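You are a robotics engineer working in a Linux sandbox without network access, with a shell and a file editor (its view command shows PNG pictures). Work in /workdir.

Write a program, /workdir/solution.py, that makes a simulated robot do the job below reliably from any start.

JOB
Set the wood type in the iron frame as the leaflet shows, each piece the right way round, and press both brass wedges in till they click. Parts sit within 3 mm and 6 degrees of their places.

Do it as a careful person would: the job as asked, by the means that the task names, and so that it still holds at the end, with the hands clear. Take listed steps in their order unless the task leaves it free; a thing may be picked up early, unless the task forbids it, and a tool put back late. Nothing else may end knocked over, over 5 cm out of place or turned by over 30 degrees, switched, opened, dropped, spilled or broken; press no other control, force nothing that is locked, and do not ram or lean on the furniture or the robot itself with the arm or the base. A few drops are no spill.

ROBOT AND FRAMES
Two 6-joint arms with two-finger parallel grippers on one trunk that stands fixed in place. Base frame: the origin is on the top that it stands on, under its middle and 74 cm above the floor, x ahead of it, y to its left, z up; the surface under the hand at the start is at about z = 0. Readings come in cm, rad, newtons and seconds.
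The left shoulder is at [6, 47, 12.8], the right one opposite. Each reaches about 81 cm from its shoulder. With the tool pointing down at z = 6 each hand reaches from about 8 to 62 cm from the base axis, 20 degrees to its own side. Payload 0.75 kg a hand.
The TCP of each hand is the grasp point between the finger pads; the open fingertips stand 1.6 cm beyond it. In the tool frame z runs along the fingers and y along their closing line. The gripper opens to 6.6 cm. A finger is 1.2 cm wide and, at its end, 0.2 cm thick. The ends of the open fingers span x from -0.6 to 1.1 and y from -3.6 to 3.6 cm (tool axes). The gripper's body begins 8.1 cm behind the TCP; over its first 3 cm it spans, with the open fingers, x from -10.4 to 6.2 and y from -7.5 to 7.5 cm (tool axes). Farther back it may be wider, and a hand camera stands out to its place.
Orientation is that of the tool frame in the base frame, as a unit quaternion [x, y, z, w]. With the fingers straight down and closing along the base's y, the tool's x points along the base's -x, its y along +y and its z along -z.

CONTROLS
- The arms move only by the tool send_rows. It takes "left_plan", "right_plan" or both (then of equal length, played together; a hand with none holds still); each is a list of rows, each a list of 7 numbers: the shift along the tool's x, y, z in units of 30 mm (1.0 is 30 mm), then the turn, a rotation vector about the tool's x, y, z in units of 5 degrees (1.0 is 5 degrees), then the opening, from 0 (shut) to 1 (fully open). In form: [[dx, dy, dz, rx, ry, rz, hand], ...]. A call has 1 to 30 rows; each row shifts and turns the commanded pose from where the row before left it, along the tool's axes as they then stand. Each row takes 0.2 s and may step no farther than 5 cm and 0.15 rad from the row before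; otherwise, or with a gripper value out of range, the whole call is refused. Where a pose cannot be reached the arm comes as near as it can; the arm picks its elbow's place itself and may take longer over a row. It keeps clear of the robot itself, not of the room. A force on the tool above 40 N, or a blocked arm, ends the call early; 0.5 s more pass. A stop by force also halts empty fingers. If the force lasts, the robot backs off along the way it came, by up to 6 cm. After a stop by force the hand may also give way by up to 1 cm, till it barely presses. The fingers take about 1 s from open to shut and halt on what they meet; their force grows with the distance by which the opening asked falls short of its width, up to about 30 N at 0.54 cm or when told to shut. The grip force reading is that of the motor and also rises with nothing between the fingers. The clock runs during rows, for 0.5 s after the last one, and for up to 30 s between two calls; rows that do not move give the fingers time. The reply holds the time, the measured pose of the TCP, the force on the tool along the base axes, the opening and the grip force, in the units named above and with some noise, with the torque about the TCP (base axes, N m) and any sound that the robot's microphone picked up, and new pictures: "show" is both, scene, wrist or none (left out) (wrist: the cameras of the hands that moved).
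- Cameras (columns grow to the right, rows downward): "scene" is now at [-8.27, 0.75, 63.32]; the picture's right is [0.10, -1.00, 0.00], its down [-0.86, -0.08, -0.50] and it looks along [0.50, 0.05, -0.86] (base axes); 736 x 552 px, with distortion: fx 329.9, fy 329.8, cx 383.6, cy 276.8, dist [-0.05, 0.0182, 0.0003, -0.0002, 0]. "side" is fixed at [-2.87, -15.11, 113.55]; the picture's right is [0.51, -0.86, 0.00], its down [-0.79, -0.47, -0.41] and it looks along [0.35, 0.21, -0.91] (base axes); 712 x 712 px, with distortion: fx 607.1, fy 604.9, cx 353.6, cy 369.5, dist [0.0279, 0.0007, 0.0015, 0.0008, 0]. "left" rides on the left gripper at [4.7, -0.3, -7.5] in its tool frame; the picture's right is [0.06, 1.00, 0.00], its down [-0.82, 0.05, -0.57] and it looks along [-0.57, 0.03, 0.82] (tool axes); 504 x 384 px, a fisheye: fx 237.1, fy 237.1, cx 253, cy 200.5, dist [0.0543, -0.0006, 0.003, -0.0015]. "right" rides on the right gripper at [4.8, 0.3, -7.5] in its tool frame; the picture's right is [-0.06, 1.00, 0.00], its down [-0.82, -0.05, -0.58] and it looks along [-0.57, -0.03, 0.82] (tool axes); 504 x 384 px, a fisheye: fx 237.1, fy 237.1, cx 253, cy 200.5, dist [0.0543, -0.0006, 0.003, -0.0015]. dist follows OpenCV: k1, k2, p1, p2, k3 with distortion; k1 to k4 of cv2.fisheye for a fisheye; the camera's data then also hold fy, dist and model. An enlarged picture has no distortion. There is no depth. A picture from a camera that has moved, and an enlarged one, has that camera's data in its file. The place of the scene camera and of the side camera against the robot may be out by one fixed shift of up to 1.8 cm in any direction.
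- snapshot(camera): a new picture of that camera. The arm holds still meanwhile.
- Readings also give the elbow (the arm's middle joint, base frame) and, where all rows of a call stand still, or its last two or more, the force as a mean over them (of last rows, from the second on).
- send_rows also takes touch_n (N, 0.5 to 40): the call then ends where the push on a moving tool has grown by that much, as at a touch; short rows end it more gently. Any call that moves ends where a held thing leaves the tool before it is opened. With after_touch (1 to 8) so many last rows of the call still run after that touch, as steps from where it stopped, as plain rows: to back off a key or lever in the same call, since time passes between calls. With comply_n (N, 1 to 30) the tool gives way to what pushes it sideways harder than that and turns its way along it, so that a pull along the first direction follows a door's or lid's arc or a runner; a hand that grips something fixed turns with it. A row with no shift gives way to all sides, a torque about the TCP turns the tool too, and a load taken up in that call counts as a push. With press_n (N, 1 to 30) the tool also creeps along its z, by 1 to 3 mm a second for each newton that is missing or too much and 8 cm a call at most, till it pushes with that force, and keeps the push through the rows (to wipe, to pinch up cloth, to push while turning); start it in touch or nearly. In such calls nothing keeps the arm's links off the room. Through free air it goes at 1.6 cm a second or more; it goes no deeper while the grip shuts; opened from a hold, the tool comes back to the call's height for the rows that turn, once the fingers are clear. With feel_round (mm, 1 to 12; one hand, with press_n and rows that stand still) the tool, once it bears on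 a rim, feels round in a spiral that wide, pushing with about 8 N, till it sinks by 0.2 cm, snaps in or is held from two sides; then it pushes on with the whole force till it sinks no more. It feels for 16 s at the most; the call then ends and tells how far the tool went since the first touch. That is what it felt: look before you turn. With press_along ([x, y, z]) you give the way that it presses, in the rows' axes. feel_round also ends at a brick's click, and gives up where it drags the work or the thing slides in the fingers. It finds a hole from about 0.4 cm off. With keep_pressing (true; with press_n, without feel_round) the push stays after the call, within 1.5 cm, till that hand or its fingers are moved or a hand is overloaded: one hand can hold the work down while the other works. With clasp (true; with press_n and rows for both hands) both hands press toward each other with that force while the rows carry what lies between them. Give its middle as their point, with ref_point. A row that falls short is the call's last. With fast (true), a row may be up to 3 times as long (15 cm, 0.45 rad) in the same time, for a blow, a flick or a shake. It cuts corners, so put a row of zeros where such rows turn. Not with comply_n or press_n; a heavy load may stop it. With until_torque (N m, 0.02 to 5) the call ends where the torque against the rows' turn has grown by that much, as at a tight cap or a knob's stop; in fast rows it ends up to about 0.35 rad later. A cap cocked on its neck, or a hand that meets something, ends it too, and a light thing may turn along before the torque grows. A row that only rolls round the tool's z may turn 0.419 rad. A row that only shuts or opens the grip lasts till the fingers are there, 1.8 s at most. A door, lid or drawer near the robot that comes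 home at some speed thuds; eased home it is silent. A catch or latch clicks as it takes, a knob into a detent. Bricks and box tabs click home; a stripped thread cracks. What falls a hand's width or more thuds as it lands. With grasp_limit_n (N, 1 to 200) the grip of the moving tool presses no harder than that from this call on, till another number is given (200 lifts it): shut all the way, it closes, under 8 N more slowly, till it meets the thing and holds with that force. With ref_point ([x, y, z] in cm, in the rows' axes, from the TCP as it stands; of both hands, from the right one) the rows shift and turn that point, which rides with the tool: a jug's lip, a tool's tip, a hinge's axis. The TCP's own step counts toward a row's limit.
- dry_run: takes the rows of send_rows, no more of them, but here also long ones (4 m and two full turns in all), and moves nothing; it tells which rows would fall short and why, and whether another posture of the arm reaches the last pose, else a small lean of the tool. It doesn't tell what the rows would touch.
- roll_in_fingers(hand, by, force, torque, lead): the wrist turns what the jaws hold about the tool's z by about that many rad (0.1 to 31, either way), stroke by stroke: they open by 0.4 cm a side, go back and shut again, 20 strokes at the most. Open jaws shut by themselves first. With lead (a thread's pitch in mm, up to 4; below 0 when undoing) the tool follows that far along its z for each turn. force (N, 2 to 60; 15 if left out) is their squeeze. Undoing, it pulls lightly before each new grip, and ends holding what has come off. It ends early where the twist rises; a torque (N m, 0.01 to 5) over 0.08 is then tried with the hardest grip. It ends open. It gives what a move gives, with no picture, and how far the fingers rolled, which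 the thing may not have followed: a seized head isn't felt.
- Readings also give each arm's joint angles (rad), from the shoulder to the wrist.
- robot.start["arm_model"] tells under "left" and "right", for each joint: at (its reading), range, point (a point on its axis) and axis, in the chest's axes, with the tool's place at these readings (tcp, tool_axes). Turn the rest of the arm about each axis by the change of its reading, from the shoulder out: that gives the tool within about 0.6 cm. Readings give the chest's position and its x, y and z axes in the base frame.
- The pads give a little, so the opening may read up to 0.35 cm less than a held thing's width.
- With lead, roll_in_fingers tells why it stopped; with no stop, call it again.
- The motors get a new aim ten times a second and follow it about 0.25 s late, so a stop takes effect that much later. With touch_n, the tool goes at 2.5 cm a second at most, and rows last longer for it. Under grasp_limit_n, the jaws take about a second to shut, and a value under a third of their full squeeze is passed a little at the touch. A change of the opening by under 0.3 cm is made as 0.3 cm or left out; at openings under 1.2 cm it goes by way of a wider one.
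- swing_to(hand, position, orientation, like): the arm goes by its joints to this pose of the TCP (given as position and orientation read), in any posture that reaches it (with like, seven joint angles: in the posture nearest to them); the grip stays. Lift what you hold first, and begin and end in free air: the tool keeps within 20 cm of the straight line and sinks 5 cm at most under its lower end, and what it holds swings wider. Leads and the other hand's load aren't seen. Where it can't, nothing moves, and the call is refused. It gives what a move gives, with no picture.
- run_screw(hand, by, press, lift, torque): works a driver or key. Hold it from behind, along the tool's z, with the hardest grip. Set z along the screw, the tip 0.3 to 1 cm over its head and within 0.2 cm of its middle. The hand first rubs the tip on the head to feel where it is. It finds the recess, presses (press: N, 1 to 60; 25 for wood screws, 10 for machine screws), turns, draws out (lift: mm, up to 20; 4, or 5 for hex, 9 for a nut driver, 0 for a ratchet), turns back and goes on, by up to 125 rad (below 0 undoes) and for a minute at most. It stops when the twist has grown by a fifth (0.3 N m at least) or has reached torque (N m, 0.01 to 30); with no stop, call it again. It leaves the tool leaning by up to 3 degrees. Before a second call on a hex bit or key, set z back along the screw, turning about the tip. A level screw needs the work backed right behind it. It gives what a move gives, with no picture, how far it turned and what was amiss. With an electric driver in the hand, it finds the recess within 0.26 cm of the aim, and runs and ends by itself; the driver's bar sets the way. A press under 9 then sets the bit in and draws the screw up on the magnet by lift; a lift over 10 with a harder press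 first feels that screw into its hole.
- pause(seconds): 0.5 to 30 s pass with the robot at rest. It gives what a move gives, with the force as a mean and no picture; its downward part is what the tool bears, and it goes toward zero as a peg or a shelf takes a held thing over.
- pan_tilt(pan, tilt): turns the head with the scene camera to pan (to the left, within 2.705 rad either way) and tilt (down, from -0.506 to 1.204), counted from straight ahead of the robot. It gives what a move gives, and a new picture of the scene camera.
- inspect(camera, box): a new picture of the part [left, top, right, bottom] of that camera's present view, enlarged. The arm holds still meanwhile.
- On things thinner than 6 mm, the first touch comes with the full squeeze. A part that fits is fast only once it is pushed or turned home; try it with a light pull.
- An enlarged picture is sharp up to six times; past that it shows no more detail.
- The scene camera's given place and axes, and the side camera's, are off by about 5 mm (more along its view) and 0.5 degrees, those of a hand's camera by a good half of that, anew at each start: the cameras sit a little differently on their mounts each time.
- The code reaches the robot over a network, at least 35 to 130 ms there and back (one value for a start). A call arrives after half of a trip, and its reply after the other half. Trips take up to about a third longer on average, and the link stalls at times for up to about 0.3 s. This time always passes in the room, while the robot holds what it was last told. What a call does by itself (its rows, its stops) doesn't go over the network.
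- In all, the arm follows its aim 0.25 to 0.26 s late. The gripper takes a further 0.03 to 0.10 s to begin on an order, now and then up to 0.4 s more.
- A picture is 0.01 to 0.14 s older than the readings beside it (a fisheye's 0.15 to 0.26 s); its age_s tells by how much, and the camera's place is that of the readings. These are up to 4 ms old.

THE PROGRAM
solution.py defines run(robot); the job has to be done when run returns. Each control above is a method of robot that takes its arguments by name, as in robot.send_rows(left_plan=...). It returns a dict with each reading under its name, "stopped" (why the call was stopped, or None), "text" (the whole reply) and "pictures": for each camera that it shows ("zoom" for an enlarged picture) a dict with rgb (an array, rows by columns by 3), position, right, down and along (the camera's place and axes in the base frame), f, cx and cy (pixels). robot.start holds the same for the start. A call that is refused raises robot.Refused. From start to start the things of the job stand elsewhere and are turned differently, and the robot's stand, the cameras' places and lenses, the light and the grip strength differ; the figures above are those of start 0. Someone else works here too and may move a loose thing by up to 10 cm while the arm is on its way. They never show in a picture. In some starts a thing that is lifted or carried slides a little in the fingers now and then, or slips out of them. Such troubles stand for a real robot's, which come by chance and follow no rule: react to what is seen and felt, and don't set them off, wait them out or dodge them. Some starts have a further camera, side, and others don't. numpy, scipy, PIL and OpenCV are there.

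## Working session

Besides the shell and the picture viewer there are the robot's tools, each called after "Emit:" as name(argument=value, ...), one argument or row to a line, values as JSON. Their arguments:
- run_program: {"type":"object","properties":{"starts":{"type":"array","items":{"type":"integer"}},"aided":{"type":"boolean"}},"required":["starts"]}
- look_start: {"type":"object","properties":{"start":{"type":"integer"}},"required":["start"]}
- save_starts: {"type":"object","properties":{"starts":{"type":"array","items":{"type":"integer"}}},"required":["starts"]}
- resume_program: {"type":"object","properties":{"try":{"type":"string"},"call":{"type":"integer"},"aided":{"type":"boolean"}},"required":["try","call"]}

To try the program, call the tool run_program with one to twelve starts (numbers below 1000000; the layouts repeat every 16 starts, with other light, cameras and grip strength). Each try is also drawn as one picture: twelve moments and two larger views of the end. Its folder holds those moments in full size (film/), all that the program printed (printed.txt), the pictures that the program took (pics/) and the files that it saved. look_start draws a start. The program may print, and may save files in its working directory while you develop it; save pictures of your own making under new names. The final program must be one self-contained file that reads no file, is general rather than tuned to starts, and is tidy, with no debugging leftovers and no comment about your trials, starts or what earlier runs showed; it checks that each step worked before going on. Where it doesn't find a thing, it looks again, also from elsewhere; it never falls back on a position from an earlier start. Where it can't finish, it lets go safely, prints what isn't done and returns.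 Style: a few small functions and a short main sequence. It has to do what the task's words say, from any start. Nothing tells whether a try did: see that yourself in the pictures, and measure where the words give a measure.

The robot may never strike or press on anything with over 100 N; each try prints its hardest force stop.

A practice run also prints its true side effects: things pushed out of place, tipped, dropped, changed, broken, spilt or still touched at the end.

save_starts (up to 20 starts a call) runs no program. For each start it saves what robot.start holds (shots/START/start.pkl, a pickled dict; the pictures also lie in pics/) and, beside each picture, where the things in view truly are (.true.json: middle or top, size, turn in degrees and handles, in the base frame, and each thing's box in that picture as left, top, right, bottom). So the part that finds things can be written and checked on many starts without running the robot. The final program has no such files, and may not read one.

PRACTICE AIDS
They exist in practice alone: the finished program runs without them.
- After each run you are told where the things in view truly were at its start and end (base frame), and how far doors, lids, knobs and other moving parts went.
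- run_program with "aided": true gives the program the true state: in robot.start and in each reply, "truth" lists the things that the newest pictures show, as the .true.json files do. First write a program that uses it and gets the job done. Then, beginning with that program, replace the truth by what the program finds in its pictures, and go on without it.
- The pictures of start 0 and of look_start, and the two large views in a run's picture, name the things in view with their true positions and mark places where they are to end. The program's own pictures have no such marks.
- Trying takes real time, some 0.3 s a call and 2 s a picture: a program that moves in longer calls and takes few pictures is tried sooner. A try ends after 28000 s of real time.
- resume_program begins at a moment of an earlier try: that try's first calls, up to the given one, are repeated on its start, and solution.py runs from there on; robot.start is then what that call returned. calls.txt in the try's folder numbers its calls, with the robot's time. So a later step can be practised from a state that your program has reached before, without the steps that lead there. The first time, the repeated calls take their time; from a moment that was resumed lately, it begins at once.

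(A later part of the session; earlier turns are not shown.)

```bash
cd /workdir && cat src/e_finding.py src/f_bench.py
```

```text
# ---------------------------------------------------------------- finding things on the table

# Typical looks of the materials against the mat: red over green, green over blue, and brightness.
LOOKS = {TABLE: [(0, 0, 0), (0.02, 0.01, -0.7)], STONE: [(0.18, 0.1, 0.35)], IRON: [(0.16, 0.04, -0.7)],
         WOOD: [(0.28, 0.28, -0.7), (0.35, 0.37, -0.2), (0.41, 0.47, 0), (0.33, 0.36, 0.4)],
         DARK_WOOD: [(0.33, 0.17, -0.85), (0.42, 0.25, -0.65), (0.49, 0.33, -0.45)],
         BLUE_INK: [(0.15, -0.16, -0.67)], RED_INK: [(1.2, 0.03, -0.4), (0.8, 0.12, -0.3)],
         BRASS: [(0.27, 0.8, -0.7), (0.43, 1.07, -0.4), (0.3, 0.65, 0.5)],
         GLARE: [(0.18, 0.32, 0.2), (0.12, 0.23, 0.35), (0.15, 0.3, 0.65)]}
# What it counts when a material (row) is expected and another (column) is seen.
AGREEMENT = np.array([[0, 0, 0, 0, 0, 0, 0, 0, 0],
                      [-1, 1, -0.5, 0, 0, 0, 0, 0, 0.3],
                      [-1, -1, 1, 0, 0, 0.5, 0, 0, -1],
                      [-1, -0.7, -0.6, 1, 0.6, -0.4, -0.4, -0.2, 1],
                      [-1, -1, -0.6, 0.3, 1, -0.5, -0.5, -0.5, -0.5],
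                      [-1, -1, 0, -0.4, -0.2, 1, -0.5, -0.5, -0.5],
                      [-1, -1, -1, -0.4, -0.2, -0.5, 1, -0.5, -0.5],
                      [-1, -0.1, -0.6, 0, -0.5, -0.5, -0.5, 1, 0.9]], np.float32)
UPRIGHT = np.eye(3)
ON_SIDE = [rot('x', np.pi / 2), rot('x', -np.pi / 2)]
ON_FLANK = [rot('y', np.pi / 2), rot('y', -np.pi / 2)]
ON_TAPER = [rot('x', side * math.atan2(0.92, 0.5)) for side in (1, -1)]
UPSIDE_DOWN = rot('x', np.pi)
USUAL_RESTS = dict(block=[UPRIGHT], strip=[UPRIGHT], stick=[UPRIGHT], wedge=[ON_SIDE[0], UPRIGHT])
OTHER_RESTS = dict(block=[*ON_SIDE, *ON_FLANK, UPSIDE_DOWN], strip=[ON_SIDE[0], UPSIDE_DOWN], stick=[ON_SIDE[0]],
                   wedge=[ON_TAPER[0], ON_FLANK[0], UPSIDE_DOWN])


def hues(tones):
    return np.stack([tones[..., 0] - tones[..., 1], tones[..., 1] - tones[..., 2], tones.mean(-1)], -1)


def material_chances(view, pixels):
    """For a 2-d array of pixels, the chance of each material."""
    every = hues(view.tones[::4, ::4]).reshape(-1, 3)
    warmth = every[:, 0] + every[:, 1]
    mat = np.median(every[warmth < np.percentile(warmth, 8) + 0.05], axis=0)
    seen = hues(view.sample(pixels)) - mat
    distances = np.stack([np.min([np.linalg.norm((seen - look) * (1, 1, 0.13), axis=-1) for look in LOOKS[m]], 0)
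                          for m in range(UNKNOWN)], -1)
    chances = np.exp((distances.min(-1, keepdims=True) - distances) / 0.02)
    return chances / chances.sum(-1, keepdims=True)


def resting(piece, rest, x, y, yaw, floor=0.0):
    return pose((x, y, floor - (piece.shape.corners @ rest[2]).min()), rot('z', yaw) @ rest)


def nearest_rest(piece, T):
    rests = [UPRIGHT, *ON_SIDE, *ON_FLANK, UPSIDE_DOWN] + ON_TAPER * (piece.kind == 'wedge')
    return max(rests, key=lambda rest: rest[2] @ T[2, :3])


def tipped(T, up, new_up):
    """T turned the least about its own middle so that one direction in the room becomes another."""
    turn = Rotation.from_rotvec(unit(np.cross(up, new_up)) * math.acos(min(1, np.dot(up, new_up))))
    return pose(T[:3, 3], turn.as_matrix() @ T[:3, :3])


def levelled(piece, T):
    return tipped(T, T[:3, :3] @ nearest_rest(piece, T)[2], (0, 0, 1))


def lies_flat(piece, T):
    """Whether a piece at pose T lies level on the table or on the stone."""
    foot = apply(T, piece.shape.corners)[:, 2].min()
    return nearest_rest(piece, T)[2] @ T[2, :3] > 0.999 and min(abs(foot), abs(foot - STONE_TOP)) < 0.35


def settled(piece, T, bodies):
    """The level pose T, raised and tilted till the piece is at rest on the table and on some bodies."""
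    inset = np.where(np.abs(T[2, :3]) > 0.3, 1, 1 - 0.5 / piece.size)
    offsets, sky = piece.shape.points[::4] * inset @ T[:3, :3].T, np.array([*T[:2, 3], 500])
    depth = cast([(shape, pose(-sky) @ P) for shape, P in bodies], unit(offsets * (1, 1, 0) - (0, 0, sky[2])))[0]
    needs = np.c_[offsets[:, :2], np.maximum(0, sky[2] - depth) - offsets[:, 2]]
    planes = ConvexHull(np.vstack([needs, (0, 0, -sky[2])])).equations
    plane = min(planes[planes[:, 2] > 0.1], key=lambda plane: -plane[3] / plane[2])
    return tipped(pose((*T[:2, 3], -plane[3] / plane[2]), T[:3, :3]), (0, 0, 1), plane[:3])


def likeliest(view, camera, shape, T, others):
    """The few poses, slid and turned a little from T on a level, at which a view best shows the shape's edges."""
    steps = np.array(list(product(range(-8, 9), range(-8, 9), range(-3, 4))))
    poses = twist(0.1 * np.c_[steps[:, :2], np.zeros((len(steps), 3)), steps[:, 2] / shape.radius])
    poses = inv(camera) @ pose(T[:3, 3]) @ poses @ pose(turn=T[:3, :3])
    scores = Edges(view, shape, inv(camera) @ T, others).scores(poses, 1.5)
    for _ in range(3):
        best = scores.argmax()
        scores[np.abs(steps - steps[best])[:, :2].max(1) < 2] = -1
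        yield poses[best]


def lookalikes(piece, T):
    """The other poses in which a piece would rest with much the same outline as at T."""
    if piece.kind == 'wedge' and np.abs(T[2, :3]).max() > 0.95:
        turns = [T[:3, :3] @ rot('x', quarter * np.pi / 2) for quarter in (1, 2, 3)]
    else:
        turns = [] if piece.symmetric and abs(T[2, 2]) > 0.9 else [swivelled(T, np.pi)[:3, :3]]
    return [raised(pose(T[:3, 3], turn), (np.abs(turn[2]) - np.abs(T[2, :3])) @ piece.size / 2) for turn in turns]


def fit_resting(view, camera, piece, poses, others=(), doubt=None, lift=0.03):
    """Fit a piece that rests near one of some poses; a lookalike is taken if it fits better by `doubt`."""
    def best_fit(near):
        starts = [inv(camera) @ near[0]] + [P for T in near for P in likeliest(view, camera, piece.shape, T, others)]
        spread = [0.3, 0.3, lift, 0.003, 0.003, 0.1] if level else [0.3, 0.3, 0.2, 0.15, 0.4 / piece.size[0], 0.1]
        fits = [Fit(view, piece.shape, T, spread, others, (4, 3, 2, 2), nearest_rest(piece, near[0])) for T in starts]
        return max(fits, key=lambda fit: fit.merit + 0.1 * piece.long * fit.ends)

    level = lies_flat(piece, poses[0])
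    best = best_fit(poses)
    if doubt is not None and level:
        rivals = [best_fit(near) for near in zip(*(lookalikes(piece, T) for T in poses))]
        trace('      merits', piece.name, best.merit, *[fit.merit for fit in rivals])  #D
        best = max([best] + rivals, key=lambda fit: fit.merit + doubt * (fit is best))
    return levelled(piece, camera @ best.pose) if level else camera @ best.pose, best


class Chart:
    """What a view shows of the table between two corners, laid out flat at `scale` cells a centimetre."""

    def __init__(self, view, camera, low, high, scale, level=1.0):
        self.eye, self.low, self.scale, self.level = camera[:3, 3], np.array(low, float), scale, level
        xs, ys = (np.arange(a, b, 1 / scale) for a, b in zip(low, high))
        self.places = np.stack(np.meshgrid(xs, ys, [level]), -1)[:, :, 0]
        points = apply(inv(camera), self.places)
        pixels = view.project(points)
        self.seen = view.shows(pixels, 1) & (points[..., 2] > 0)
        self.seen &= np.isinf(cast(view.fingers, unit(points.reshape(-1, 3)))[0]).reshape(self.seen.shape)
        self.chances = (material_chances(view, pixels) * self.seen[..., None]).astype(np.float32)

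    def paint(self, shape, T):
        """A picture of the shape's materials, and the cell of its corner."""
        outlines = []
        for solid in shape.solids if apply(inv(T), self.eye)[2] > shape.middle[2] else shape.solids[::-1]:
            way = apply(T, solid.corners) - self.eye
            places = self.eye[:2] + way[:, :2] * (self.level - self.eye[2]) / np.minimum(way[:, 2:], -0.5)
            sixteenths = ((places - self.low) * self.scale * 16).astype(np.int32)
            outlines.append((cv2.convexHull(sixteenths)[:, 0], solid.material))
        corners = np.vstack([outline for outline, _ in outlines]) // 16
        corner, size = corners.min(0), np.ptp(corners, axis=0) + 2
        picture = np.zeros(size[::-1] * 3, np.uint8)
        for outline, material in outlines:
            cv2.fillConvexPoly(picture, (outline - 16 * corner) * 3 + 16, material, shift=4)
        return picture[1::3, 1::3], corner

    def compare(self, bodies):
        """For each cell, how far off the first of some bodies is, and how well its material agrees with the view."""
        rays = unit(self.places.reshape(-1, 3) - self.eye)
        depth, material, _ = cast([(shape, pose(-self.eye) @ T) for shape, T in bodies], rays)
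        return depth.reshape(self.seen.shape), (AGREEMENT[material].reshape(self.chances.shape) * self.chances).sum(-1)

    def blank(self, bodies):
        """Blank out what known bodies account for."""
        depth, agreement = self.compare(bodies)
        covered, cell = np.isfinite(depth), np.ones((3, 3))
        odd = cv2.morphologyEx((covered & (agreement < 0.25)).astype(np.uint8), cv2.MORPH_OPEN, cell)
        self.chances[cv2.dilate(covered.astype(np.uint8), cell) > odd] = 0
        return self

    def match(self, shape, poses):
        """Slide the shape over the chart in each pose; the best area of agreement, its share of the shape, the pose."""
        gains, best = self.chances @ AGREEMENT.T, (0.0, 0.0, poses[0])
        for T in poses:
            picture, corner = self.paint(shape, T)
            if (np.array(picture.shape) > self.seen.shape).any():
                continue
            total = sum(cv2.matchTemplate(gains[..., m].copy(), (picture == m).astype(np.float32), cv2.TM_CCORR)
                        for m in {solid.material for solid in shape.solids})
            _, gain, _, at = cv2.minMaxLoc(total)
            if gain / self.scale ** 2 > best[0]:
                under = self.chances[at[1]:at[1] + picture.shape[0], at[0]:at[0] + picture.shape[1]][picture > 0]
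                share = gain / max(under.sum(), 0.65 * len(under))
                best = gain / self.scale ** 2, share, pose((*((at - corner) / self.scale), 0)) @ T
        return best

    def match_piece(self, piece, rests, floor=0.0):
        """`match` for a piece at any turn, done once more near the best find."""
        x, y = self.places.mean((0, 1))[:2]
        step = np.radians(3 if piece.long else 12)
        poses = [resting(piece, rest, x, y, yaw, floor) for rest in rests
                 for yaw in np.arange(0, np.pi if piece.symmetric and abs(rest[2, 2]) > 0.9 else 2 * np.pi, step)]
        T = self.match(piece.shape, poses)[2]
        return self.match(piece.shape, [swivelled(T, part * step) for part in np.linspace(-0.5, 0.5, 5)])

    def coloured_area(self):
        return self.chances[..., WOOD:].sum() / self.scale ** 2

    def blobs(self):
        """The corners of each patch that has the colours of pieces, and how much of its rim is mat."""
        coloured = (self.chances[..., WOOD:].sum(-1) > 0.5).astype(np.uint8)
        count, labels = cv2.connectedComponents(cv2.morphologyEx(coloured, cv2.MORPH_CLOSE, np.ones((3, 3))))
        for patch in (labels == k for k in range(1, count)):
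            rim = (cv2.dilate(patch.astype(np.uint8), np.ones((7, 7))) > 0) & ~patch
            if 3 < patch.sum() / self.scale ** 2 < 250 and self.seen[rim].all():
                places = self.places[patch][:, :2]
                yield places.min(0), places.max(0), self.chances[rim][:, TABLE].mean()
# ---------------------------------------------------------------- the table and what stands on it

PANS, HEAD_TILT = (0.0, 0.6, -0.6), 1.0
MAP_LOW, MAP_HIGH, MAP_SCALE = (-10, -85), (85, 85), 3
CARD_SLOPE, CARD_HEIGHT, CLUTTER_HEIGHT = 3.0, 28.0, 2.5
FRAME_BOXES = np.array([(solid.corners.min(0), solid.corners.max(0)) for solid in FRAME.solids])


def off_the_robot(points):
    """Whether points keep off the trunk and the bases of the arms."""
    x, y, z = points.T
    return not ((np.hypot(x, y) < np.where(z < 4, 5.5, 4)) | ((np.hypot(x - 6, np.abs(y) - 47) < 8.5) & (z < 16))).any()


class Bench:
    """All that is known of the table: the frame's pose, the pieces, and the heights of what is in the way."""

    def __init__(self, robot):
        self.robot, self.pieces = robot, leaflet_pieces()
        self.arms = [Arm(robot, side) for side in ('left', 'right')]
        self.frame, self.heights, self.mat, self.done = None, None, None, set()

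    def other(self, arm):
        return self.arms[arm is self.arms[0]]

    def heard_click(self):
        """Whether a click has been heard since this was last asked."""
        heard = any(arm.click for arm in self.arms)
        for arm in self.arms:
            arm.click = False
        return heard

    def known(self, but=None):
        """The frame and the pieces that have been found, as (shape, pose)."""
        return [(FRAME, self.frame)] + [(p.shape, p.pose) for p in self.pieces if p.pose is not None and p is not but]

    def bodies(self, camera, but=None, frame=False, sticks=False):
        """What the known pieces may hide, and the frame and sticks if asked for, as (shape, pose) in camera axes."""
        known = [(p.shape if sticks and p.kind == 'stick' else p.cover, p.pose)
                 for p in self.pieces if p.pose is not None and p is not but]
        return [(shape, inv(camera) @ T) for shape, T in known + [(FRAME, self.frame)] * frame]

    def on_stone(self, point, margin=0.0):
        low, high = FRAME_BOXES[0]
        xy = apply(inv(self.frame), (*point[:2], 0))[:2]
        return bool(((xy > low[:2] - margin) & (xy < high[:2] + margin)).all())

    def is_set(self, piece):
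        """Whether a piece stands in the frame the right way round, near enough to be pushed to its place."""
        if piece.pose is None:
            return False
        at = inv(self.frame) @ piece.pose
        low, high = np.sort([piece.seat[:2, 3], piece.goal[:2, 3]], axis=0)
        near = ((at[:2, 3] > low - 0.9) & (at[:2, 3] < high + 0.9)).all() and abs(at[2, 3] - piece.goal[2, 3]) < 0.35
        turn = wrap(yaw_of(at) - yaw_of(piece.goal), np.pi if piece.symmetric else 2 * np.pi)
        return bool(near and at[2, 2] > 0.99 and abs(turn) < 0.2)

    def sits_true(self, piece):
        """Whether a piece is within 3 mm and 6 degrees of its place; a stick is held there by its neighbours."""
        if not self.is_set(piece):
            return False
        off = inv(piece.goal) @ inv(self.frame) @ piece.pose
        return piece.kind == 'stick' or (np.hypot(*off[:2, 3]) < 0.3 and abs(wrap(yaw_of(off), np.pi)) < np.radians(6))

    def scene_view(self, pan):
        """A view from the head, and the camera's pose as the frame in it tells."""
        view = View(self.robot.pan_tilt(pan=pan, tilt=HEAD_TILT)['pictures']['scene'])
        frame = self.frame
        if frame is None:
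            turns = [flat(35, 0, STONE_TOP, yaw) for yaw in np.radians(np.arange(-135, -44, 3))]
            frame = Chart(view, view.pose, (5, -60), (70, 60), 2, level=STONE_TOP).match(FRAME, turns)[2]
        spread = [1.5, 1.5, 1.5, 0.015, 0.015, 0.03]
        fit = search(view, FRAME, inv(view.pose) @ frame, 0.03, spread, self.bodies(view.pose))
        trace('scene', pan, fit.share)  #D
        if fit.share < 0.5:
            return view, view.pose
        if self.frame is None:
            seen = view.pose @ fit.pose
            self.frame = flat(*seen[:2, 3], STONE_TOP, yaw_of(seen))
        return view, self.frame @ inv(fit.pose)

    def zoom(self, view, camera, low, high):
        corners = [(x, y, z) for x in (low[0], high[0]) for y in (low[1], high[1]) for z in (0, 3)]
        box = view.box_round(apply(inv(camera), corners), 0.2)
        return View(self.robot.inspect(camera='scene', box=box)['pictures']['zoom'])

    def map_table(self):
        """Find the frame, and map the cards, which lean back from their feet, and the other clutter."""
        for pan in PANS + PANS[:1]:
            view, camera = self.scene_view(pan)
            if self.frame is not None and pan == 0:
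                break
        if self.frame is None:
            raise Trouble('the iron frame was not found')
        chart = Chart(view, camera, MAP_LOW, MAP_HIGH, MAP_SCALE).blank(self.known())

        def broad(cells, size):
            square = np.ones((int(size * MAP_SCALE) | 1,) * 2)
            return cv2.morphologyEx(cells.astype(np.uint8), cv2.MORPH_OPEN, square) > 0

        clutter = broad(chart.chances[..., STONE:].sum(-1) > 0.5, 6.5)
        cards = clutter & broad(chart.chances[..., STONE] > 0.5, 1.5) & (chart.places[..., 0] > 30)
        behind = np.cumsum(np.maximum.accumulate(cards, axis=1), axis=1) / MAP_SCALE
        self.heights = np.maximum(np.minimum(behind * CARD_SLOPE, CARD_HEIGHT), clutter * CLUTTER_HEIGHT)
        places = chart.places[broad(chart.chances[..., TABLE] > 0.5, 3)][:, :2]
        self.mat = places.min(0), places.max(0)

    def check_frame(self):
        """Forget the pose of any piece that should be in the frame and is not seen there; returns the close-up."""
        view, camera = self.scene_view(0)
        corners = apply(self.frame, FRAME.corners)[:, :2]
        low, high = corners.min(0), corners.max(0)
        view = self.zoom(view, camera, low, high)
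        fit = Fit(view, FRAME, inv(camera) @ self.frame, [0.5] * 3 + [0.008] * 3, self.bodies(camera))
        camera, shares = self.frame @ inv(fit.pose), {}
        trace('check', fit.share, fit.count)  #D
        keep('frame', fit.pose)  #D
        for piece in sorted(filter(self.is_set, self.pieces), key=lambda piece: piece.kind == 'stick'):
            others = [(shape, inv(camera) @ T) for shape, T in self.known(but=piece)]
            piece.pose, seen = fit_resting(view, camera, piece, [piece.pose], others, doubt=0.15)
            shares[piece] = seen.share
            keep('piece', piece.name, seen.pose)  #D
        chart = Chart(view, camera, low, high, 7, level=STONE_TOP + BODY)
        depth, agreement = chart.compare(self.known())
        for piece, share in shares.items():
            shown = np.isfinite(depth) & (chart.compare([(piece.shape, piece.pose)])[0] == depth)
            trace('   check', piece.name, share, agreement[shown].mean(), untwist(inv(piece.goal) @ inv(self.frame) @ piece.pose) * [1, 1, 1, 57, 57, 57])  #D
            if agreement[shown].sum() <= (1 - share) * shown.sum():
                piece.pose = None
        return view, camera, low, high

    def survey(self):
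        """Find all pieces that are not in their places, from as many sides as it takes."""
        close_ups = [self.check_frame()]
        for piece in self.pieces:
            piece.pose = piece.pose if self.is_set(piece) else None
        self.recognise(*close_ups[0], [USUAL_RESTS], 0.68)
        for pan in PANS:
            if self.missing():
                close_ups += self.scan(*self.scene_view(pan))
        for needed, close_up in product((0.6, 0.45), close_ups):
            self.recognise(*close_up, [USUAL_RESTS, OTHER_RESTS], needed)

    def scan(self, view, camera):
        """Try each patch of colour in a view for missing pieces that lie as usual; returns the close-ups."""
        close_ups, blobs = [], Chart(view, camera, MAP_LOW, MAP_HIGH, MAP_SCALE).blank(self.known()).blobs()
        for low, high, on_mat in sorted(blobs, key=lambda blob: -blob[2]):
            middle, low, high = (low + high) / 2, low - 2.5, high + 2.5
            known = any(p.pose is not None and np.linalg.norm(p.pose[:2, 3] - middle) < 1.2 for p in self.pieces)
            on_table = (middle > self.mat[0] + 1).all() and (middle < self.mat[1] - 1).all()
            if self.missing() and on_table and not known and (on_mat > 0.25 or self.on_stone(middle, 3)):
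                close_ups.append((view if view.fingers else self.zoom(view, camera, low, high), camera, low, high))
                self.recognise(*close_ups[-1], [USUAL_RESTS], 0.68)
        return close_ups

    def missing(self):
        return [piece for piece in self.pieces if piece.pose is None]

    def recognise(self, view, camera, low, high, rests, needed):
        """Give a pose to each missing piece that an enlarged view shows between two corners."""
        chart = Chart(view, camera, low, high, 7).blank(self.known())
        floor = STONE_TOP * self.on_stone((low + high) / 2)
        while self.missing() and chart.coloured_area() > 4:
            fitting = [p for p in self.missing() if not p.long or max(high - low) > 18]
            for group in ([p for p in fitting if p.long], [p for p in fitting if not p.long]):
                finds = [(*chart.match_piece(p, sum((table[p.kind] for table in rests), []), floor), p) for p in group]
                finds.sort(key=lambda find: (-find[0], abs((inv(self.frame) @ find[2] - find[3].goal)[1, 3])))
                trace('match', [(p.name, round(area, 1), round(share, 2)) for area, share, _, p in finds[:2]])  #D
                if finds and finds[0][1] > needed:
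                    break
            else:
                return
            _, _, T, piece = finds[0]
            others = self.bodies(camera, frame=True)
            T, fit = fit_resting(view, camera, piece, [T], others, doubt=0)
            fits = [(T, fit) if abs(P[2, 3] - T[2, 3]) < 0.3 else fit_resting(view, camera, piece, [P], others)
                    for P in self.ways_to_lie(piece, T, camera[:3, 3])]
            T, fit = max(fits, key=lambda pair: pair[1].merit + 0.1 * lies_flat(piece, pair[0]))
            trace('   found', piece.name, T[:3, 3], T[2, :3], *[fit.merit for _, fit in fits])  #D
            if fit.merit < 0.35 * needed:
                return
            piece.pose = T
            chart.blank([(piece.shape, piece.pose)])

    def ways_to_lie(self, piece, T, eye):
        """The lowest and the highest pose in which a piece that looks level at T from the eye could be at rest."""
        heights, sight = resting(piece, T[:3, :3], 0, 0, 0)[2, 3] + np.arange(0, 4.6, 0.25), eye - T[:3, 3]
        poses = [settled(piece, pose(sight * (z - T[2, 3]) / sight[2]) @ T, self.known(but=piece)) for z in heights]
        misses = np.abs([P[2, 3] - z for P, z in zip(poses, heights)])
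        low, high = (poses[k] for k in np.flatnonzero(misses < misses.min() + 0.13)[[0, -1]])
        return [low, high][:1 + (high[2, 3] > low[2, 3] + 0.3)]

    def obstacles(self, but=None):
        """The frame's bars and the pieces as boxes: the inverse of each pose, and half of each size."""
        boxes = [(self.frame @ pose((low + high) / 2), (high - low) / 2) for low, high in FRAME_BOXES]
        boxes += [(p.pose, p.size / 2) for p in self.pieces if p.pose is not None and p is not but]
        return np.array([inv(T) for T, _ in boxes]), np.array([half for _, half in boxes])

    def clearance(self, points, obstacles):
        """The least distance of points from the table and the boxes on it."""
        low = points[points[:, 2] < 8]
        if not len(low):
            return 3.0
        inverses, halves = obstacles
        return min(low[:, 2].min(), (np.abs(apply_all(inverses, low)) - halves[:, None]).max(-1).min())

    def in_the_open(self, points):
        """Whether points keep off the cards, the clutter and the sides of the table."""
        cells = np.clip((points[:, :2] - MAP_LOW) * MAP_SCALE, 0, np.array(self.heights.shape[::-1]) - 1).astype(int)
        (_, y, z), heights = points.T, self.heights[cells[:, 1], cells[:, 0]]
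        return not (((heights > 0) & (z < heights + 0.5)) | (y < self.mat[0][1]) | (y > self.mat[1][1] + 5)).any()

    def allows(self, arm, q, opening, obstacles, finger_gap=0.12, load=None):
        """Whether the arm may stand at these joints; `load` holds points of a carried piece, in the hand's axes."""
        if not arm.reaches(q):
            return False
        T = arm.hand(q)
        fingers, body = (apply(T, points) for points in hand_points(round(opening, 1)))
        if load is not None:
            fingers = np.vstack([fingers, apply(T, load)])
        forearm = np.linspace(apply(T, (0, 0, -HAND)), arm.elbow(q), 6)
        points = np.vstack([fingers, body, forearm - (0, 0, 4)])
        return (np.hypot(*forearm[:, :2].T).min() > 9 and off_the_robot(apply(inv(arm.base), points))
                and self.in_the_open(points) and self.clearance(fingers, obstacles) > finger_gap
                and self.clearance(body, obstacles) > 0.8)
```

```bash
cd /workdir && cat src/g_planning.py
```

```text
# ---------------------------------------------------------------- choosing grips and routes

CARRY_HEIGHT, HANDOVER_HEIGHT = 7.0, 16.0  # of the fingertips over the table
MOST_MOVES = 8  # of one piece
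RELAY_COST = 2.8  # of an extra move, on the scale of `strain`
HALF_TURN, BACK = flat(0, 0, 0, np.pi), pose((0, 0, -5))
Move = namedtuple('Move', 'cost arm grip opening target finish')


def grip_pose(point, closing, approach):
    return pose(point, np.column_stack([np.cross(closing, approach), closing, approach]))


def grip_width(piece, grip):
    return np.abs(grip[:3, 1]) @ piece.size


def lean_of(T):
    return math.acos(np.clip(-T[2, 2], -1, 1))


def plumb(T):
    """The hand's pose T turned about its closing line till the fingers point down."""
    return grip_pose(T[:3, 3], unit(T[:3, 1] * (1, 1, 0)), (0, 0, -1))


def carry_height(piece):
    return CARRY_HEIGHT + 2 * bool(piece and piece.long)


def carried(T, piece=None):
    return raised(T, max(2.0, carry_height(piece) - T[2, 3]))


def setting_grips(piece):
    """The hand's poses, in the piece's axes, that leave room to set the piece in the frame."""
    if piece.kind == 'wedge':
        for side, lean in product((1, -1), np.radians([0, 20, -20, 40, -40, 45, -45])):
            grip = grip_pose((0, 0, 0.3), (side, 0, 0), rot('x', lean) @ (0, 0, -1))
            if grip[2, 0] > -0.4:
                yield grip
        return
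    height = dict(stick=0.55, strip=1.3, block=1.15)[piece.kind] - piece.size[2] / 2
    places = (0, 3, -3) if piece.long else (0,)
    for side, lean, x in product((1, -1), np.radians([0, 11, -11, 22, -22, 33, -33]), places):
        yield grip_pose((x, 0, height + 0.5 * abs(math.sin(lean))), (0, side, 0), rot('y', lean) @ (0, 0, -1))


def loose_grips(piece):
    """The hand's poses, in the piece's axes, for moving the piece on the table or rolling it onto another face."""
    for axis, side, quarter, lean in product(range(3), (1, -1), range(4), (0, 19, 38, 52, 71)):
        approach = rot('xyz'[axis], np.radians(90 * quarter + lean)) @ np.eye(3)[axis - 1]
        for x in (0, 3, -3, 6, -6) if piece.long else (0,):
            if piece.size[axis] < 5.5:
                yield grip_pose((x, 0, 0) + 0.3 * approach, side * np.eye(3)[axis], approach)


def strain(arm, T):
    """A cost for leaning the hand and stretching the arm."""
    return 2 * lean_of(T) + 12 * max(0, 1.2 - arm.joints_for(T)[2]) ** 2


def wariness(piece, arm, grip):
    """A cost for an arm, and more so for a grip, that has failed with the piece before."""
    return sum(0.5 + np.allclose(move.grip, grip) for move in piece.failed if move.arm is arm)


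def points_down(T):
    return abs(T[2, 1]) < 0.45 and lean_of(T) < 0.95


def clears_table(T):
    return points_down(T) and apply(T, hand_points(FULL_WIDTH)[1])[:, 2].min() > 0.9


def room_for(bench, arm, T, opening, obstacles, gap=0.12):
    """Whether the hand can come down to pose T with this opening."""
    if not (points_down(T) and arm.reaches(arm.joints_for(T))):
        return False
    return all(bench.allows(arm, arm.joints_for(P), opening, obstacles, gap) for P in (T, raised(T, 1.5), carried(T)))


def opening_for(bench, arm, T, width, obstacles):
    """The widest useful opening with which the hand can come down to T, if any."""
    for spare in (1.6, 1.0, 0.6):
        if room_for(bench, arm, T, min(FULL_WIDTH, width + spare), obstacles):
            return min(FULL_WIDTH, width + spare)
    return None


def ways_in(bench, piece, obstacles):
    """All the ways in which a hand can set the piece, as moves that are yet to be given an opening."""
    for arm, grip, turn in product(bench.arms, setting_grips(piece), [np.eye(4), HALF_TURN][:1 + piece.symmetric]):
        seat = bench.frame @ piece.seat @ turn
        joints = arm.joints_for(seat @ grip)
        spare = abs(joints[5]) < 2.8 and joints[2] > 0.62
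        if spare and room_for(bench, arm, seat @ grip, grip_width(piece, grip) + 0.4, obstacles, gap=-0.1):
            yield Move(strain(arm, seat @ grip) + 0.2 * abs(grip[0, 3]), arm, grip, None, seat, insert)


def side_grips(bench, arm, piece, T, rest, obstacles):
    """Grips that suit a piece on a given face, and keep the hand on its own side when the piece is at pose T."""
    points, side = np.vstack(hand_points(FULL_WIDTH)), np.sign(arm.shoulder[1])
    for grip in loose_grips(piece):
        if lean_of(pose(turn=rest) @ grip) < 0.7 and (side * apply(T @ grip, points)[:, 1]).min() > 2.5:
            if all(bench.allows(arm, arm.joints_for(T @ P), FULL_WIDTH, obstacles) for P in (grip, grip @ BACK)):
                yield grip


def ways_to_roll(bench, piece, obstacles):
    """The ways to roll a long piece a quarter turn nearer to upright: each hand turns it by half of that."""
    now = levelled(piece, piece.pose)[:3, :3]
    for rest, way, x, arm in product([UPRIGHT] if quarter_turns(now) == 1 else ON_SIDE, (1, -1), (22, 28), bench.arms):
        along, up, taker = (way, 0, 0), unit(now[2] + rest[2]), bench.other(arm)
        T = pose((x, 0, HANDOVER_HEIGHT), np.array([np.cross(along, up), along, up]))
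        takes = list(side_grips(bench, taker, piece, T, rest, obstacles))
        for grip, take in product(side_grips(bench, arm, piece, T, now, obstacles), takes):
            yield Move(strain(arm, T @ grip) + strain(taker, T @ take), arm, grip, None, T, partial(hand_over, take))


def direct_move(bench, piece, at, ways, obstacles):
    """The best of some ways, sorted by cost, that can begin with the piece at pose `at`, if any."""
    moves = []
    for way in ways:
        if moves and way.cost > min(move.cost for move in moves):
            break
        arm, T, width = way.arm, at @ way.grip, grip_width(piece, way.grip)
        opening = opening_for(bench, arm, T, width, obstacles)
        if opening:
            roll = abs(arm.joints_for(T)[5] - arm.joints_for(way.target @ way.grip)[5])
            cost = way.cost + 0.3 * strain(arm, T) + 0.05 * roll + 0.5 * (width + 1.6 - opening)
            moves.append(way._replace(cost=cost, opening=opening))
    return min(moves, key=lambda move: move.cost, default=None)


def free_poses(bench, piece, rest, obstacles):
    """Poses on a given face on the open table; first those with ample room, and of these those near the frame."""
    for room, spots in ((2.5, product(range(14, 45, 5), range(-44, 45, 4))),
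                        (1.2, product(range(12, 50, 4), range(-63, 64, 3)))):
        halo = np.vstack([piece.hull + shift for shift in np.r_[np.eye(3), -np.eye(3)] * room])
        spots = sorted(spots, key=lambda spot: np.linalg.norm(spot - bench.frame[:2, 3] + (6, 0)))
        for (x, y), yaw in product(spots, np.radians([0, 90, 180, 270, 45, 135, 225, 315])):
            T = resting(piece, rest, x, y, yaw)
            points = apply(T, halo) * (1, 1, 0) + (0, 0, 1)
            if off_the_robot(points) and bench.in_the_open(points) and bench.clearance(points, obstacles) > 0.3:
                yield T


def quarter_turns(T):
    return int(round(1 - T[2, 2]))


def holds_on(bench, piece, at, grips, obstacles):
    """(cost, arm, grip, opening) for those grips with which a hand can take the piece at pose `at`."""
    for arm, grip in product(bench.arms, grips):
        opening = opening_for(bench, arm, at @ grip, grip_width(piece, grip), obstacles)
        if opening:
            cost = strain(arm, at @ grip) + 0.2 * abs(grip[0, 3]) + wariness(piece, arm, grip)
            yield cost - 0.5 * (opening - grip_width(piece, grip)), arm, grip, opening


def relay_move(bench, piece, ways, obstacles):
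    """The best move to a free spot from which the piece can go on in one of some ways.

    Failing that, one that turns it nearer to upright, or else one that brings it to where it can be so turned."""
    holds = sorted(holds_on(bench, piece, piece.pose, loose_grips(piece), obstacles), key=lambda hold: hold[0])
    now = levelled(piece, piece.pose)[:3, :3]
    better = [] if piece.long else ([], [UPRIGHT], ON_FLANK * (piece.kind == 'block') + ON_SIDE)[quarter_turns(now)]
    righting = [grip for grip in loose_grips(piece)
                if any(clears_table(resting(piece, rest, 0, 0, 0) @ grip) for rest in better)]
    for rest, grips in [(rest, []) for rest in [now] + better] + [(now, righting)]:
        moves = []
        for T in islice(free_poses(bench, piece, rest, obstacles), 800):
            onward = direct_move(bench, piece, T, ways, obstacles)
            if onward or rest is not now or any(holds_on(bench, piece, T, grips, obstacles)):
                for cost, arm, grip, opening in holds:
                    if room_for(bench, arm, T @ grip, grip_width(piece, grip) + 1.0, obstacles):
                        cost += strain(arm, T @ grip) + (onward.cost if onward else 5) + 0.01 * len(moves)
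                        moves.append(Move(cost, arm, grip, opening, T, put_down))
                        break
            if len(moves) > 25:
                break
        if moves:
            return min(moves, key=lambda move: move.cost)
    return None


def next_move(bench, piece):
    """Straight on, unless the piece lies askew or that strains the arm much more than going by way of the table."""
    obstacles = bench.obstacles(but=piece)
    ways = (ways_to_roll if piece.long and quarter_turns(piece.pose) else ways_in)(bench, piece, obstacles)
    ways = [way._replace(cost=way.cost + wariness(piece, way.arm, way.grip)) for way in ways]
    ways.sort(key=lambda way: way.cost)
    move = direct_move(bench, piece, piece.pose, ways, obstacles)
    if move is None or not lies_flat(piece, piece.pose):
        move = relay_move(bench, piece, ways, obstacles) or move
    elif move.cost > RELAY_COST and piece.moves < 2:
        relay = relay_move(bench, piece, ways, obstacles)
        move = relay if relay and relay.cost + RELAY_COST < move.cost else move
    if move is None:
        raise Trouble(f'no hand can get at the {piece.name}')
    return move


def route(bench, arm, end):
    """Joints along a free way to the joints `end`, if there is one."""
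    start, obstacles = arm.aim, bench.obstacles(but=arm.held)
    load = apply(arm.hold, arm.held.hull) if arm.held else None
    opening = arm.width if arm.held else max(arm.width, arm.opening)

    def lifted(q, by):
        return np.r_[arm.joints_for(raised(arm.hand(q), by))[:5], q[5]]

    def over(x, y, z, q):
        return np.r_[arm.joints_for(pose((x, y, z), DOWN))[:5], q[5]]

    def length(stops):
        return sum(len(arm.line(a, b, 4)) + 3 for a, b in zip([start] + stops, stops + [end]))

    def detours():
        yield []
        yield from ([lifted(start, by), lifted(end, by)] for by in (2, 5))
        spots = list(product((20, 28, 36), np.sign(arm.shoulder[1]) * np.arange(0, 51, 10), (9, 15)))
        yield from sorted(([over(*spot, (start + end) / 2)] for spot in spots), key=length)
        yield from sorted(([over(*spot, start), over(*spot, end)] for spot in spots), key=length)

    near = 0.05 + np.array([0.5 * (arm.hand(q)[2, 3] > CARRY_HEIGHT - 0.5) for q in (start, end)]).min()
    for stops in detours():
        path = [q for a, b in zip([start] + stops, stops + [end]) for q in arm.line(a, b, 3)]
        inner = [q for q in path if min(np.abs(q - start).max(), np.abs(q - end).max()) > 0.04]
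        if all(bench.allows(arm, q, opening, obstacles, near, load) for q in inner):
            trace('route', arm.side, len(stops), len(path))  #D
            return path
    return None
```

```bash
cd /workdir && sed -n 1,300p src/h_actions.py
```

```text
# ---------------------------------------------------------------- moving about and looking

CALIBRATION_VIEWS = ((0, 0, 25), (70, 0, 21), (140, -20, 19), (30, -30, 19), (-40, 0, 17), (-90, -20, 19),
                     (-140, -20, 19), (0, 0, 17))  # the hand's turn and lean in degrees, and its distance
SEARCH_SPOTS = ((26, 64), (42, 52), (30, 30), (44, 20), (20, 8), (42, 0))  # on each arm's own side


def home(arm):
    return pose((26, arm.shoulder[1] * 0.93, 32), DOWN)


def park(bench, arm):
    """Take the arm up and aside, out of the way of the other arm and the head's view."""
    if arm.parked:
        return
    rise(arm)
    end, up = arm.joints_for(home(arm)), arm.joints_for(raised(arm.pose, max(0, 25 - arm.pose[2, 3])))
    path = None if bench.heights is None else route(bench, arm, end)
    arm.follow(path or arm.line(arm.aim, up, 3) + arm.line(up, end, 3))
    arm.parked = True


def rise(arm):
    T = arm.hand(arm.aim)
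    if T[2, 3] < carry_height(arm.held) - 0.3:
        arm.glide(raised(T, carry_height(arm.held) - T[2, 3]), step=1.0)


def travel(bench, arm, T):
    park(bench, bench.other(arm))
    go(bench, arm, T)


def go(bench, arm, T):
    """Take the hand to pose T round all that stands on the table."""
    rise(arm)
    path = route(bench, arm, arm.joints_for(T))
    if path is None:
        raise Trouble(f'the {arm.side} arm has no free way')
    arm.follow(path)
    if np.linalg.norm(arm.miss()) > 1.5:
        arm.start_afresh()
        raise Trouble(f'the {arm.side} arm did not get where it was sent')


def lower(arm, T):
    """Come down to pose T, which should be in free air."""
    if np.abs(arm.joints_for(T) - arm.aim).max() > 0.6:
        raise Trouble(f'the {arm.side} hand would have to swing round too low down')
    arm.glide(T)
    if arm.miss()[2] < 0.9 or arm.force[2] < 5:
        arm.settle()
    if arm.miss()[2] > 0.5:
        arm.start_afresh()
        raise Trouble(f'the {arm.side} hand met something on its way down')


def fit_frame(bench, arm, view, angle=0.0):
    """Fit the frame in a view from the hand that may point `angle` off; None if it can't be made out."""
    camera = arm.camera(view)
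    others = view.fingers + bench.bodies(camera) + ([(arm.held.cover, inv(arm.mount) @ arm.hold)] if arm.held else [])
    if angle:
        fit = search(view, FRAME, inv(camera) @ bench.frame, angle, [20 * angle] * 3 + [1.5 * angle] * 3, others)
    else:
        fit = Fit(view, FRAME, inv(camera) @ bench.frame, [0.15] * 3 + [0.008] * 3, others, reaches=(5, 4, 3, 2, 2))
    trace('frame', arm.side, fit.share, fit.count, untwist(inv(bench.frame) @ camera @ fit.pose) * [1, 1, 1, 57, 57, 57])  #D
    keep('frame', fit.pose)  #D
    return fit if fit.share > 0.55 and fit.count > 50 else None


def sight_frame(bench, arm, views, angle=0.0):
    """Learn the arm's errors from views of the frame."""
    for view in views:
        fit = fit_frame(bench, arm, view, angle)
        if fit:
            arm.note(view.joints, fit)
    arm.learn(bench.frame)


def sight_fingers(arm):
    """Find where the hand's camera sits from how it sees the fingertips; whether they were made out."""
    shape, expected = fingertips(arm.width), inv(arm.mount)
    lens, steps = View(arm.robot.start['pictures'][arm.side]), np.linspace(-1, 1, 21)
    view = arm.look(lens.box_round(apply(expected, shape.corners) * (1.15, 1.15, 1), 0.3))
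    view.fingers = []
    poses = [pose(shift) @ expected for shift in product(steps, steps, (-0.5, 0, 0.5))]
    T = poses[Edges(view, shape, expected).scores(np.array(poses), 4).argmax()]
    fit = Fit(view, shape, T, [0.5] * 3 + [0.002] * 3, reaches=(14, 8, 5, 3, 2, 2))
    trace('fingers', arm.side, fit.share, untwist(inv(fit.pose) @ expected))  #D
    if fit.share > 0.6:
        arm.mount = inv(fit.pose)
    return fit.share > 0.6


def hover(bench, arm, spot, yaw, lean, distance):
    """Take the hand to where its camera looks at a spot, if there is room; whether it went."""
    outward = math.atan2(*(spot - arm.shoulder)[1::-1])
    turn = rot('z', outward + np.radians(yaw)) @ DOWN @ rot('y', -np.radians(lean))
    T = pose(spot - turn @ (arm.mount[:3, 3] + distance * arm.mount[:3, 2]), turn)
    if not bench.allows(arm, arm.joints_for(T), FULL_WIDTH, bench.obstacles(), finger_gap=1.5):
        return False
    travel(bench, arm, T)
    return True


def calibrate(bench, arm):
    """Learn where the fingers truly are by looking at them and at the frame from several sides."""
    inward = (arm.shoulder - bench.frame[:3, 3]) * (1, 1, 0)
    spot, fingers_seen, views = bench.frame[:3, 3] + max(5, np.linalg.norm(inward) - 56) * unit(inward), False, []
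    arm.set_fingers(4.5)
    for angles in CALIBRATION_VIEWS:
        if hover(bench, arm, spot, *angles):
            fingers_seen = fingers_seen or sight_fingers(arm)
            if fingers_seen:
                views.append(arm.look())
                sight_frame(bench, arm, views[-1:], 0.14 if len(arm.sightings) < 2 else 0.08)
    arm.sightings = []
    sight_frame(bench, arm, views)
    if len(arm.sightings) < 4:
        raise Trouble(f'the {arm.side} hand could not make out the frame')
    arm.calibrated = True


def search_by_hand(bench):
    """Look for the pieces that the head cannot see with the hands' cameras."""
    for arm, (x, y) in product(bench.arms, SEARCH_SPOTS):
        arm.opening = FULL_WIDTH
        if bench.missing() and hover(bench, arm, np.array([x, y * np.sign(arm.shoulder[1]), 0]), 0, -15, 26):
            view = arm.look()
            for close_up in bench.scan(view, arm.camera(view)):
                bench.recognise(*close_up, [USUAL_RESTS, OTHER_RESTS], 0.6)


def sight_piece(bench, arm, piece, slide, needed=0.5, doubt=None):
    """Fit a resting piece that may be `slide` off; its pose is corrected if the fit has the share that is `needed`."""
    view, T = arm.look(), piece.pose
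    camera, places = arm.camera(view), apply(T, piece.hull)[:, :2]
    others = view.fingers + bench.bodies(camera, piece, frame=True)
    chart = Chart(view, camera, places.min(0) - slide, places.max(0) + slide, 7, level=T[2, 3])
    turns = np.arange(-4, 5) * (0.02 if piece.long else 0.08)
    slid = chart.match(piece.shape, [swivelled(T, turn) for turn in turns])[2]
    lift = 0.15 if piece.kind in ('block', 'strip') else 0.03
    T, fit = fit_resting(view, camera, piece, [T, slid], others, doubt, lift)
    trace('piece', piece.name, fit.share, fit.count, fit.ends, T[:3, 3], T[:3, 3] - piece.pose[:3, 3])  #D
    keep('piece', piece.name, fit.pose)  #D
    if piece.shows_in(fit, needed):
        piece.pose = T
    return fit


def views_round(bench, piece):
    """Views of a piece from several sides, with their cameras' poses, as far as the hands can get there."""
    spot = piece.pose[:3, 3]
    for arm in sorted(bench.arms, key=lambda arm: np.linalg.norm(arm.shoulder - spot)):
        arm.opening = FULL_WIDTH
        for yaw in (0, 60, -60, 120, -120):
            if any(hover(bench, arm, spot, yaw, lean, 17 + 4 * piece.long) for lean in (0, -15, -30)):
                view = arm.look()
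                yield view, arm.camera(view)


def fit_all_round(bench, piece, T, views):
    """Fit a piece in each of some views in turn; how well they show it and agree, and its pose."""
    scores = []
    for view, camera in views:
        P, fit = fit_resting(view, camera, piece, [T], view.fingers + bench.bodies(camera, piece, frame=True))
        scores.append(fit.merit - 0.3 * max(0, np.linalg.norm(P[:3, 3] - T[:3, 3]) - 0.2) * bool(scores))
        T = P
    return np.mean(scores), T


def examine(bench, piece):
    """Where it is in doubt on which face a piece lies, and on what, tell that from several sides."""
    if piece.pose is None:
        raise Trouble(f'the {piece.name} was not found')
    if (lies_flat(piece, piece.pose) and not piece.suspect) or (bench.is_set(piece) and piece.kind != 'wedge'):
        return
    views, points = list(islice(views_round(bench, piece), 3)), apply(piece.pose, piece.shape.corners)
    if not views:
        return
    view, camera = views[0]
    chart = Chart(view, camera, points.min(0)[:2] - 4, points.max(0)[:2] + 4, 7, level=piece.pose[2, 3])
    chart.blank(bench.known(but=piece))
    poses = [piece.pose]
    for rest in USUAL_RESTS[piece.kind] + OTHER_RESTS[piece.kind]:
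        T = chart.match_piece(piece, [rest], max(0, points[:, 2].min()))[2]
        for turn in np.arange(0, 2 * np.pi, np.pi / 2 if abs(rest[2, 0]) > 0.5 else np.pi):
            poses += bench.ways_to_lie(piece, swivelled(T, turn), camera[:3, 3])
    results = [fit_all_round(bench, piece, T, views) for T in poses]
    trace('examined', piece.name, len(views), *(f'{s:.2f}{T[2, :].round(2)}' for s, T in sorted(results, key=lambda r: -r[0])[:5]))  #D
    score, T = max(results, key=lambda result: result[0] + 0.03 * lies_flat(piece, result[1]))
    if score < 0.2:
        raise Trouble(f'the {piece.name} is not where it was')
    piece.pose = fit_all_round(bench, piece, T, views)[1]
    truth(bench, bench.arms[0], piece)  #D


def check_there(piece, fit, needed):
    """Only its ends tell if a long piece was moved along itself; where they don't show, the head is asked twice."""
    if not piece.shows_in(fit, needed) or (piece.long and fit.ends < 0.15 and len(piece.failed) < 2):
        raise Trouble(f'the {piece.name} is not where it was')


def sight_held(bench, arm, view):
    """Find how the held piece now sits between the fingers; whether it was made out.

    A plain stick's slide along itself looks like a tilt, and so does a wedge's tilt like a slide."""
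    piece, wedge = arm.held, arm.held.kind == 'wedge'
    shape = piece.in_hand if abs(arm.hold[2, 2]) > 0.6 else piece.shape
    others = [] if wedge else view.fingers + bench.bodies(arm.camera(view), frame=True, sticks=True)
    across, gripped = np.abs(arm.hold[1, :3]).round(), inv(arm.mount) @ arm.first_hold
    plain, slide = piece.kind == 'stick', dict(block=0.3, stick=0.08).get(piece.kind, 0.15)
    spread = np.r_[np.where(across + (plain, 0, 0), 0.04, slide), 0.006 + (0 if wedge else 0.01) * across]
    fit = Fit(view, shape, gripped, spread, others, reaches=(8, 6, 4, 2, 2))
    if fit.share < 0.7:
        shifts = product([0] if plain else np.arange(-1.5, 1.6, 0.15), np.arange(0, 1.1, 0.15))
        turns = [0] if wedge else np.arange(-0.45, 0.46, 0.015 if piece.long else 0.075)
        slips = np.array([pose((x, 0, z), rot('y', turn)) for (x, z), turn in product(shifts, turns)])
        slips = inv(arm.mount) @ slips @ arm.first_hold
        scores = Edges(view, shape, gripped, others).scores(slips, 3)
        slipped = Fit(view, shape, slips[scores.argmax()], spread, others)
        trace('   slip?', fit.share, fit.count, slipped.share, slipped.count)  #D
        if slipped.count > fit.count and slipped.share > max(0.5, fit.share + 0.14):
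            fit, arm.first_hold = slipped, arm.mount @ slipped.pose
    trace('held', piece.name, fit.share, fit.count, untwist(inv(gripped) @ fit.pose) * [1, 1, 1, 57, 57, 57])  #D
    keep('held', piece.name, fit.pose)  #D
    if piece.shows_in(fit, 0.4):
        arm.hold = arm.mount @ fit.pose
    return piece.shows_in(fit, 0.4)


# ---------------------------------------------------------------- handling the pieces

def grasp(arm, piece, grip, hold):
    """Shut the fingers on a piece that is at pose `hold` in the hand's axes."""
    opening, width = arm.opening, grip_width(piece, grip)
    arm.set_fingers(0)
    trace('gripped', piece.name, arm.width, width, untwist(hold @ grip) * [1, 1, 1, 57, 57, 57])  #D
    if not width - 0.5 < arm.width < width + 0.25:
        arm.set_fingers(opening)
        raise Trouble(f'the fingers missed the {piece.name}')
    arm.hold = arm.first_hold = pose(hold[:3, 3] * (1, 0, 1), inv(grip)[:3, :3])
    arm.held, piece.pose = piece, None


def pick(bench, piece, move):
    """Look at a piece from above and again from close by, take it and lift it; false if it lies another way round."""
    arm, before = move.arm, piece.pose
    arm.opening, above = move.opening, carried(piece.pose @ move.grip)
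    if lean_of(above) > 0.5 and bench.allows(arm, arm.joints_for(plumb(above)), arm.opening, bench.obstacles()):
        above = plumb(above)
    travel(bench, arm, above)
    check_there(piece, sight_piece(bench, arm, piece, 2.5, doubt=None if piece.suspect else 0.15), 0.5)
    if (piece.pose[:3, :3] * before[:3, :3]).sum() < 2.5:
        return False
    leaning = lean_of(piece.pose @ move.grip) > lean_of(above) + 0.1
    if leaning:
        travel(bench, arm, carried(piece.pose @ move.grip))
    lower(arm, raised(piece.pose @ move.grip, 1.4))
    check_there(piece, sight_piece(bench, arm, piece, 0.8, needed=0.7 if leaning else 0.5), 0.35 if leaning else 0.5)
    lower(arm, piece.pose @ move.grip)
    grasp(arm, piece, move.grip, inv(arm.pose) @ piece.pose)
    rise(arm)
    return True


def let_go(arm, spare):
    piece = arm.held
    piece.pose, arm.held = levelled(piece, arm.pose @ arm.hold), None
    arm.set_fingers(arm.width + spare)
    arm.aim = arm.joints


def set_down(arm):
    """Lower the held piece straight down till it rests on the table or on something else, and let go."""
    while arm.held:
        foot = apply(arm.hand(arm.aim) @ arm.hold, arm.held.shape.corners)[:, 2].min()
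        if foot < -0.05 or arm.miss()[2] > 0.5:
            return let_go(arm, 1.2)
        arm.glide(raised(arm.hand(arm.aim), -min(0.5, foot + 0.1)), step=0.3)


def put_down(bench, arm, T):
    """Lay the held piece on the table at pose T."""
    travel(bench, arm, carried(T @ inv(arm.hold), arm.held))
    sight_held(bench, arm, arm.look())
    lower(arm, raised(T @ inv(arm.hold), 0.8))
    set_down(arm)
    rise(arm)


def lay_aside(bench, arm):
    """Put down what the hand holds, if it still does."""
    piece = arm.held
    if piece is None:
        return
    arm.set_fingers(0)
    if arm.width < grip_width(piece, inv(arm.hold)) - 0.6:
        arm.held = None
        return
```

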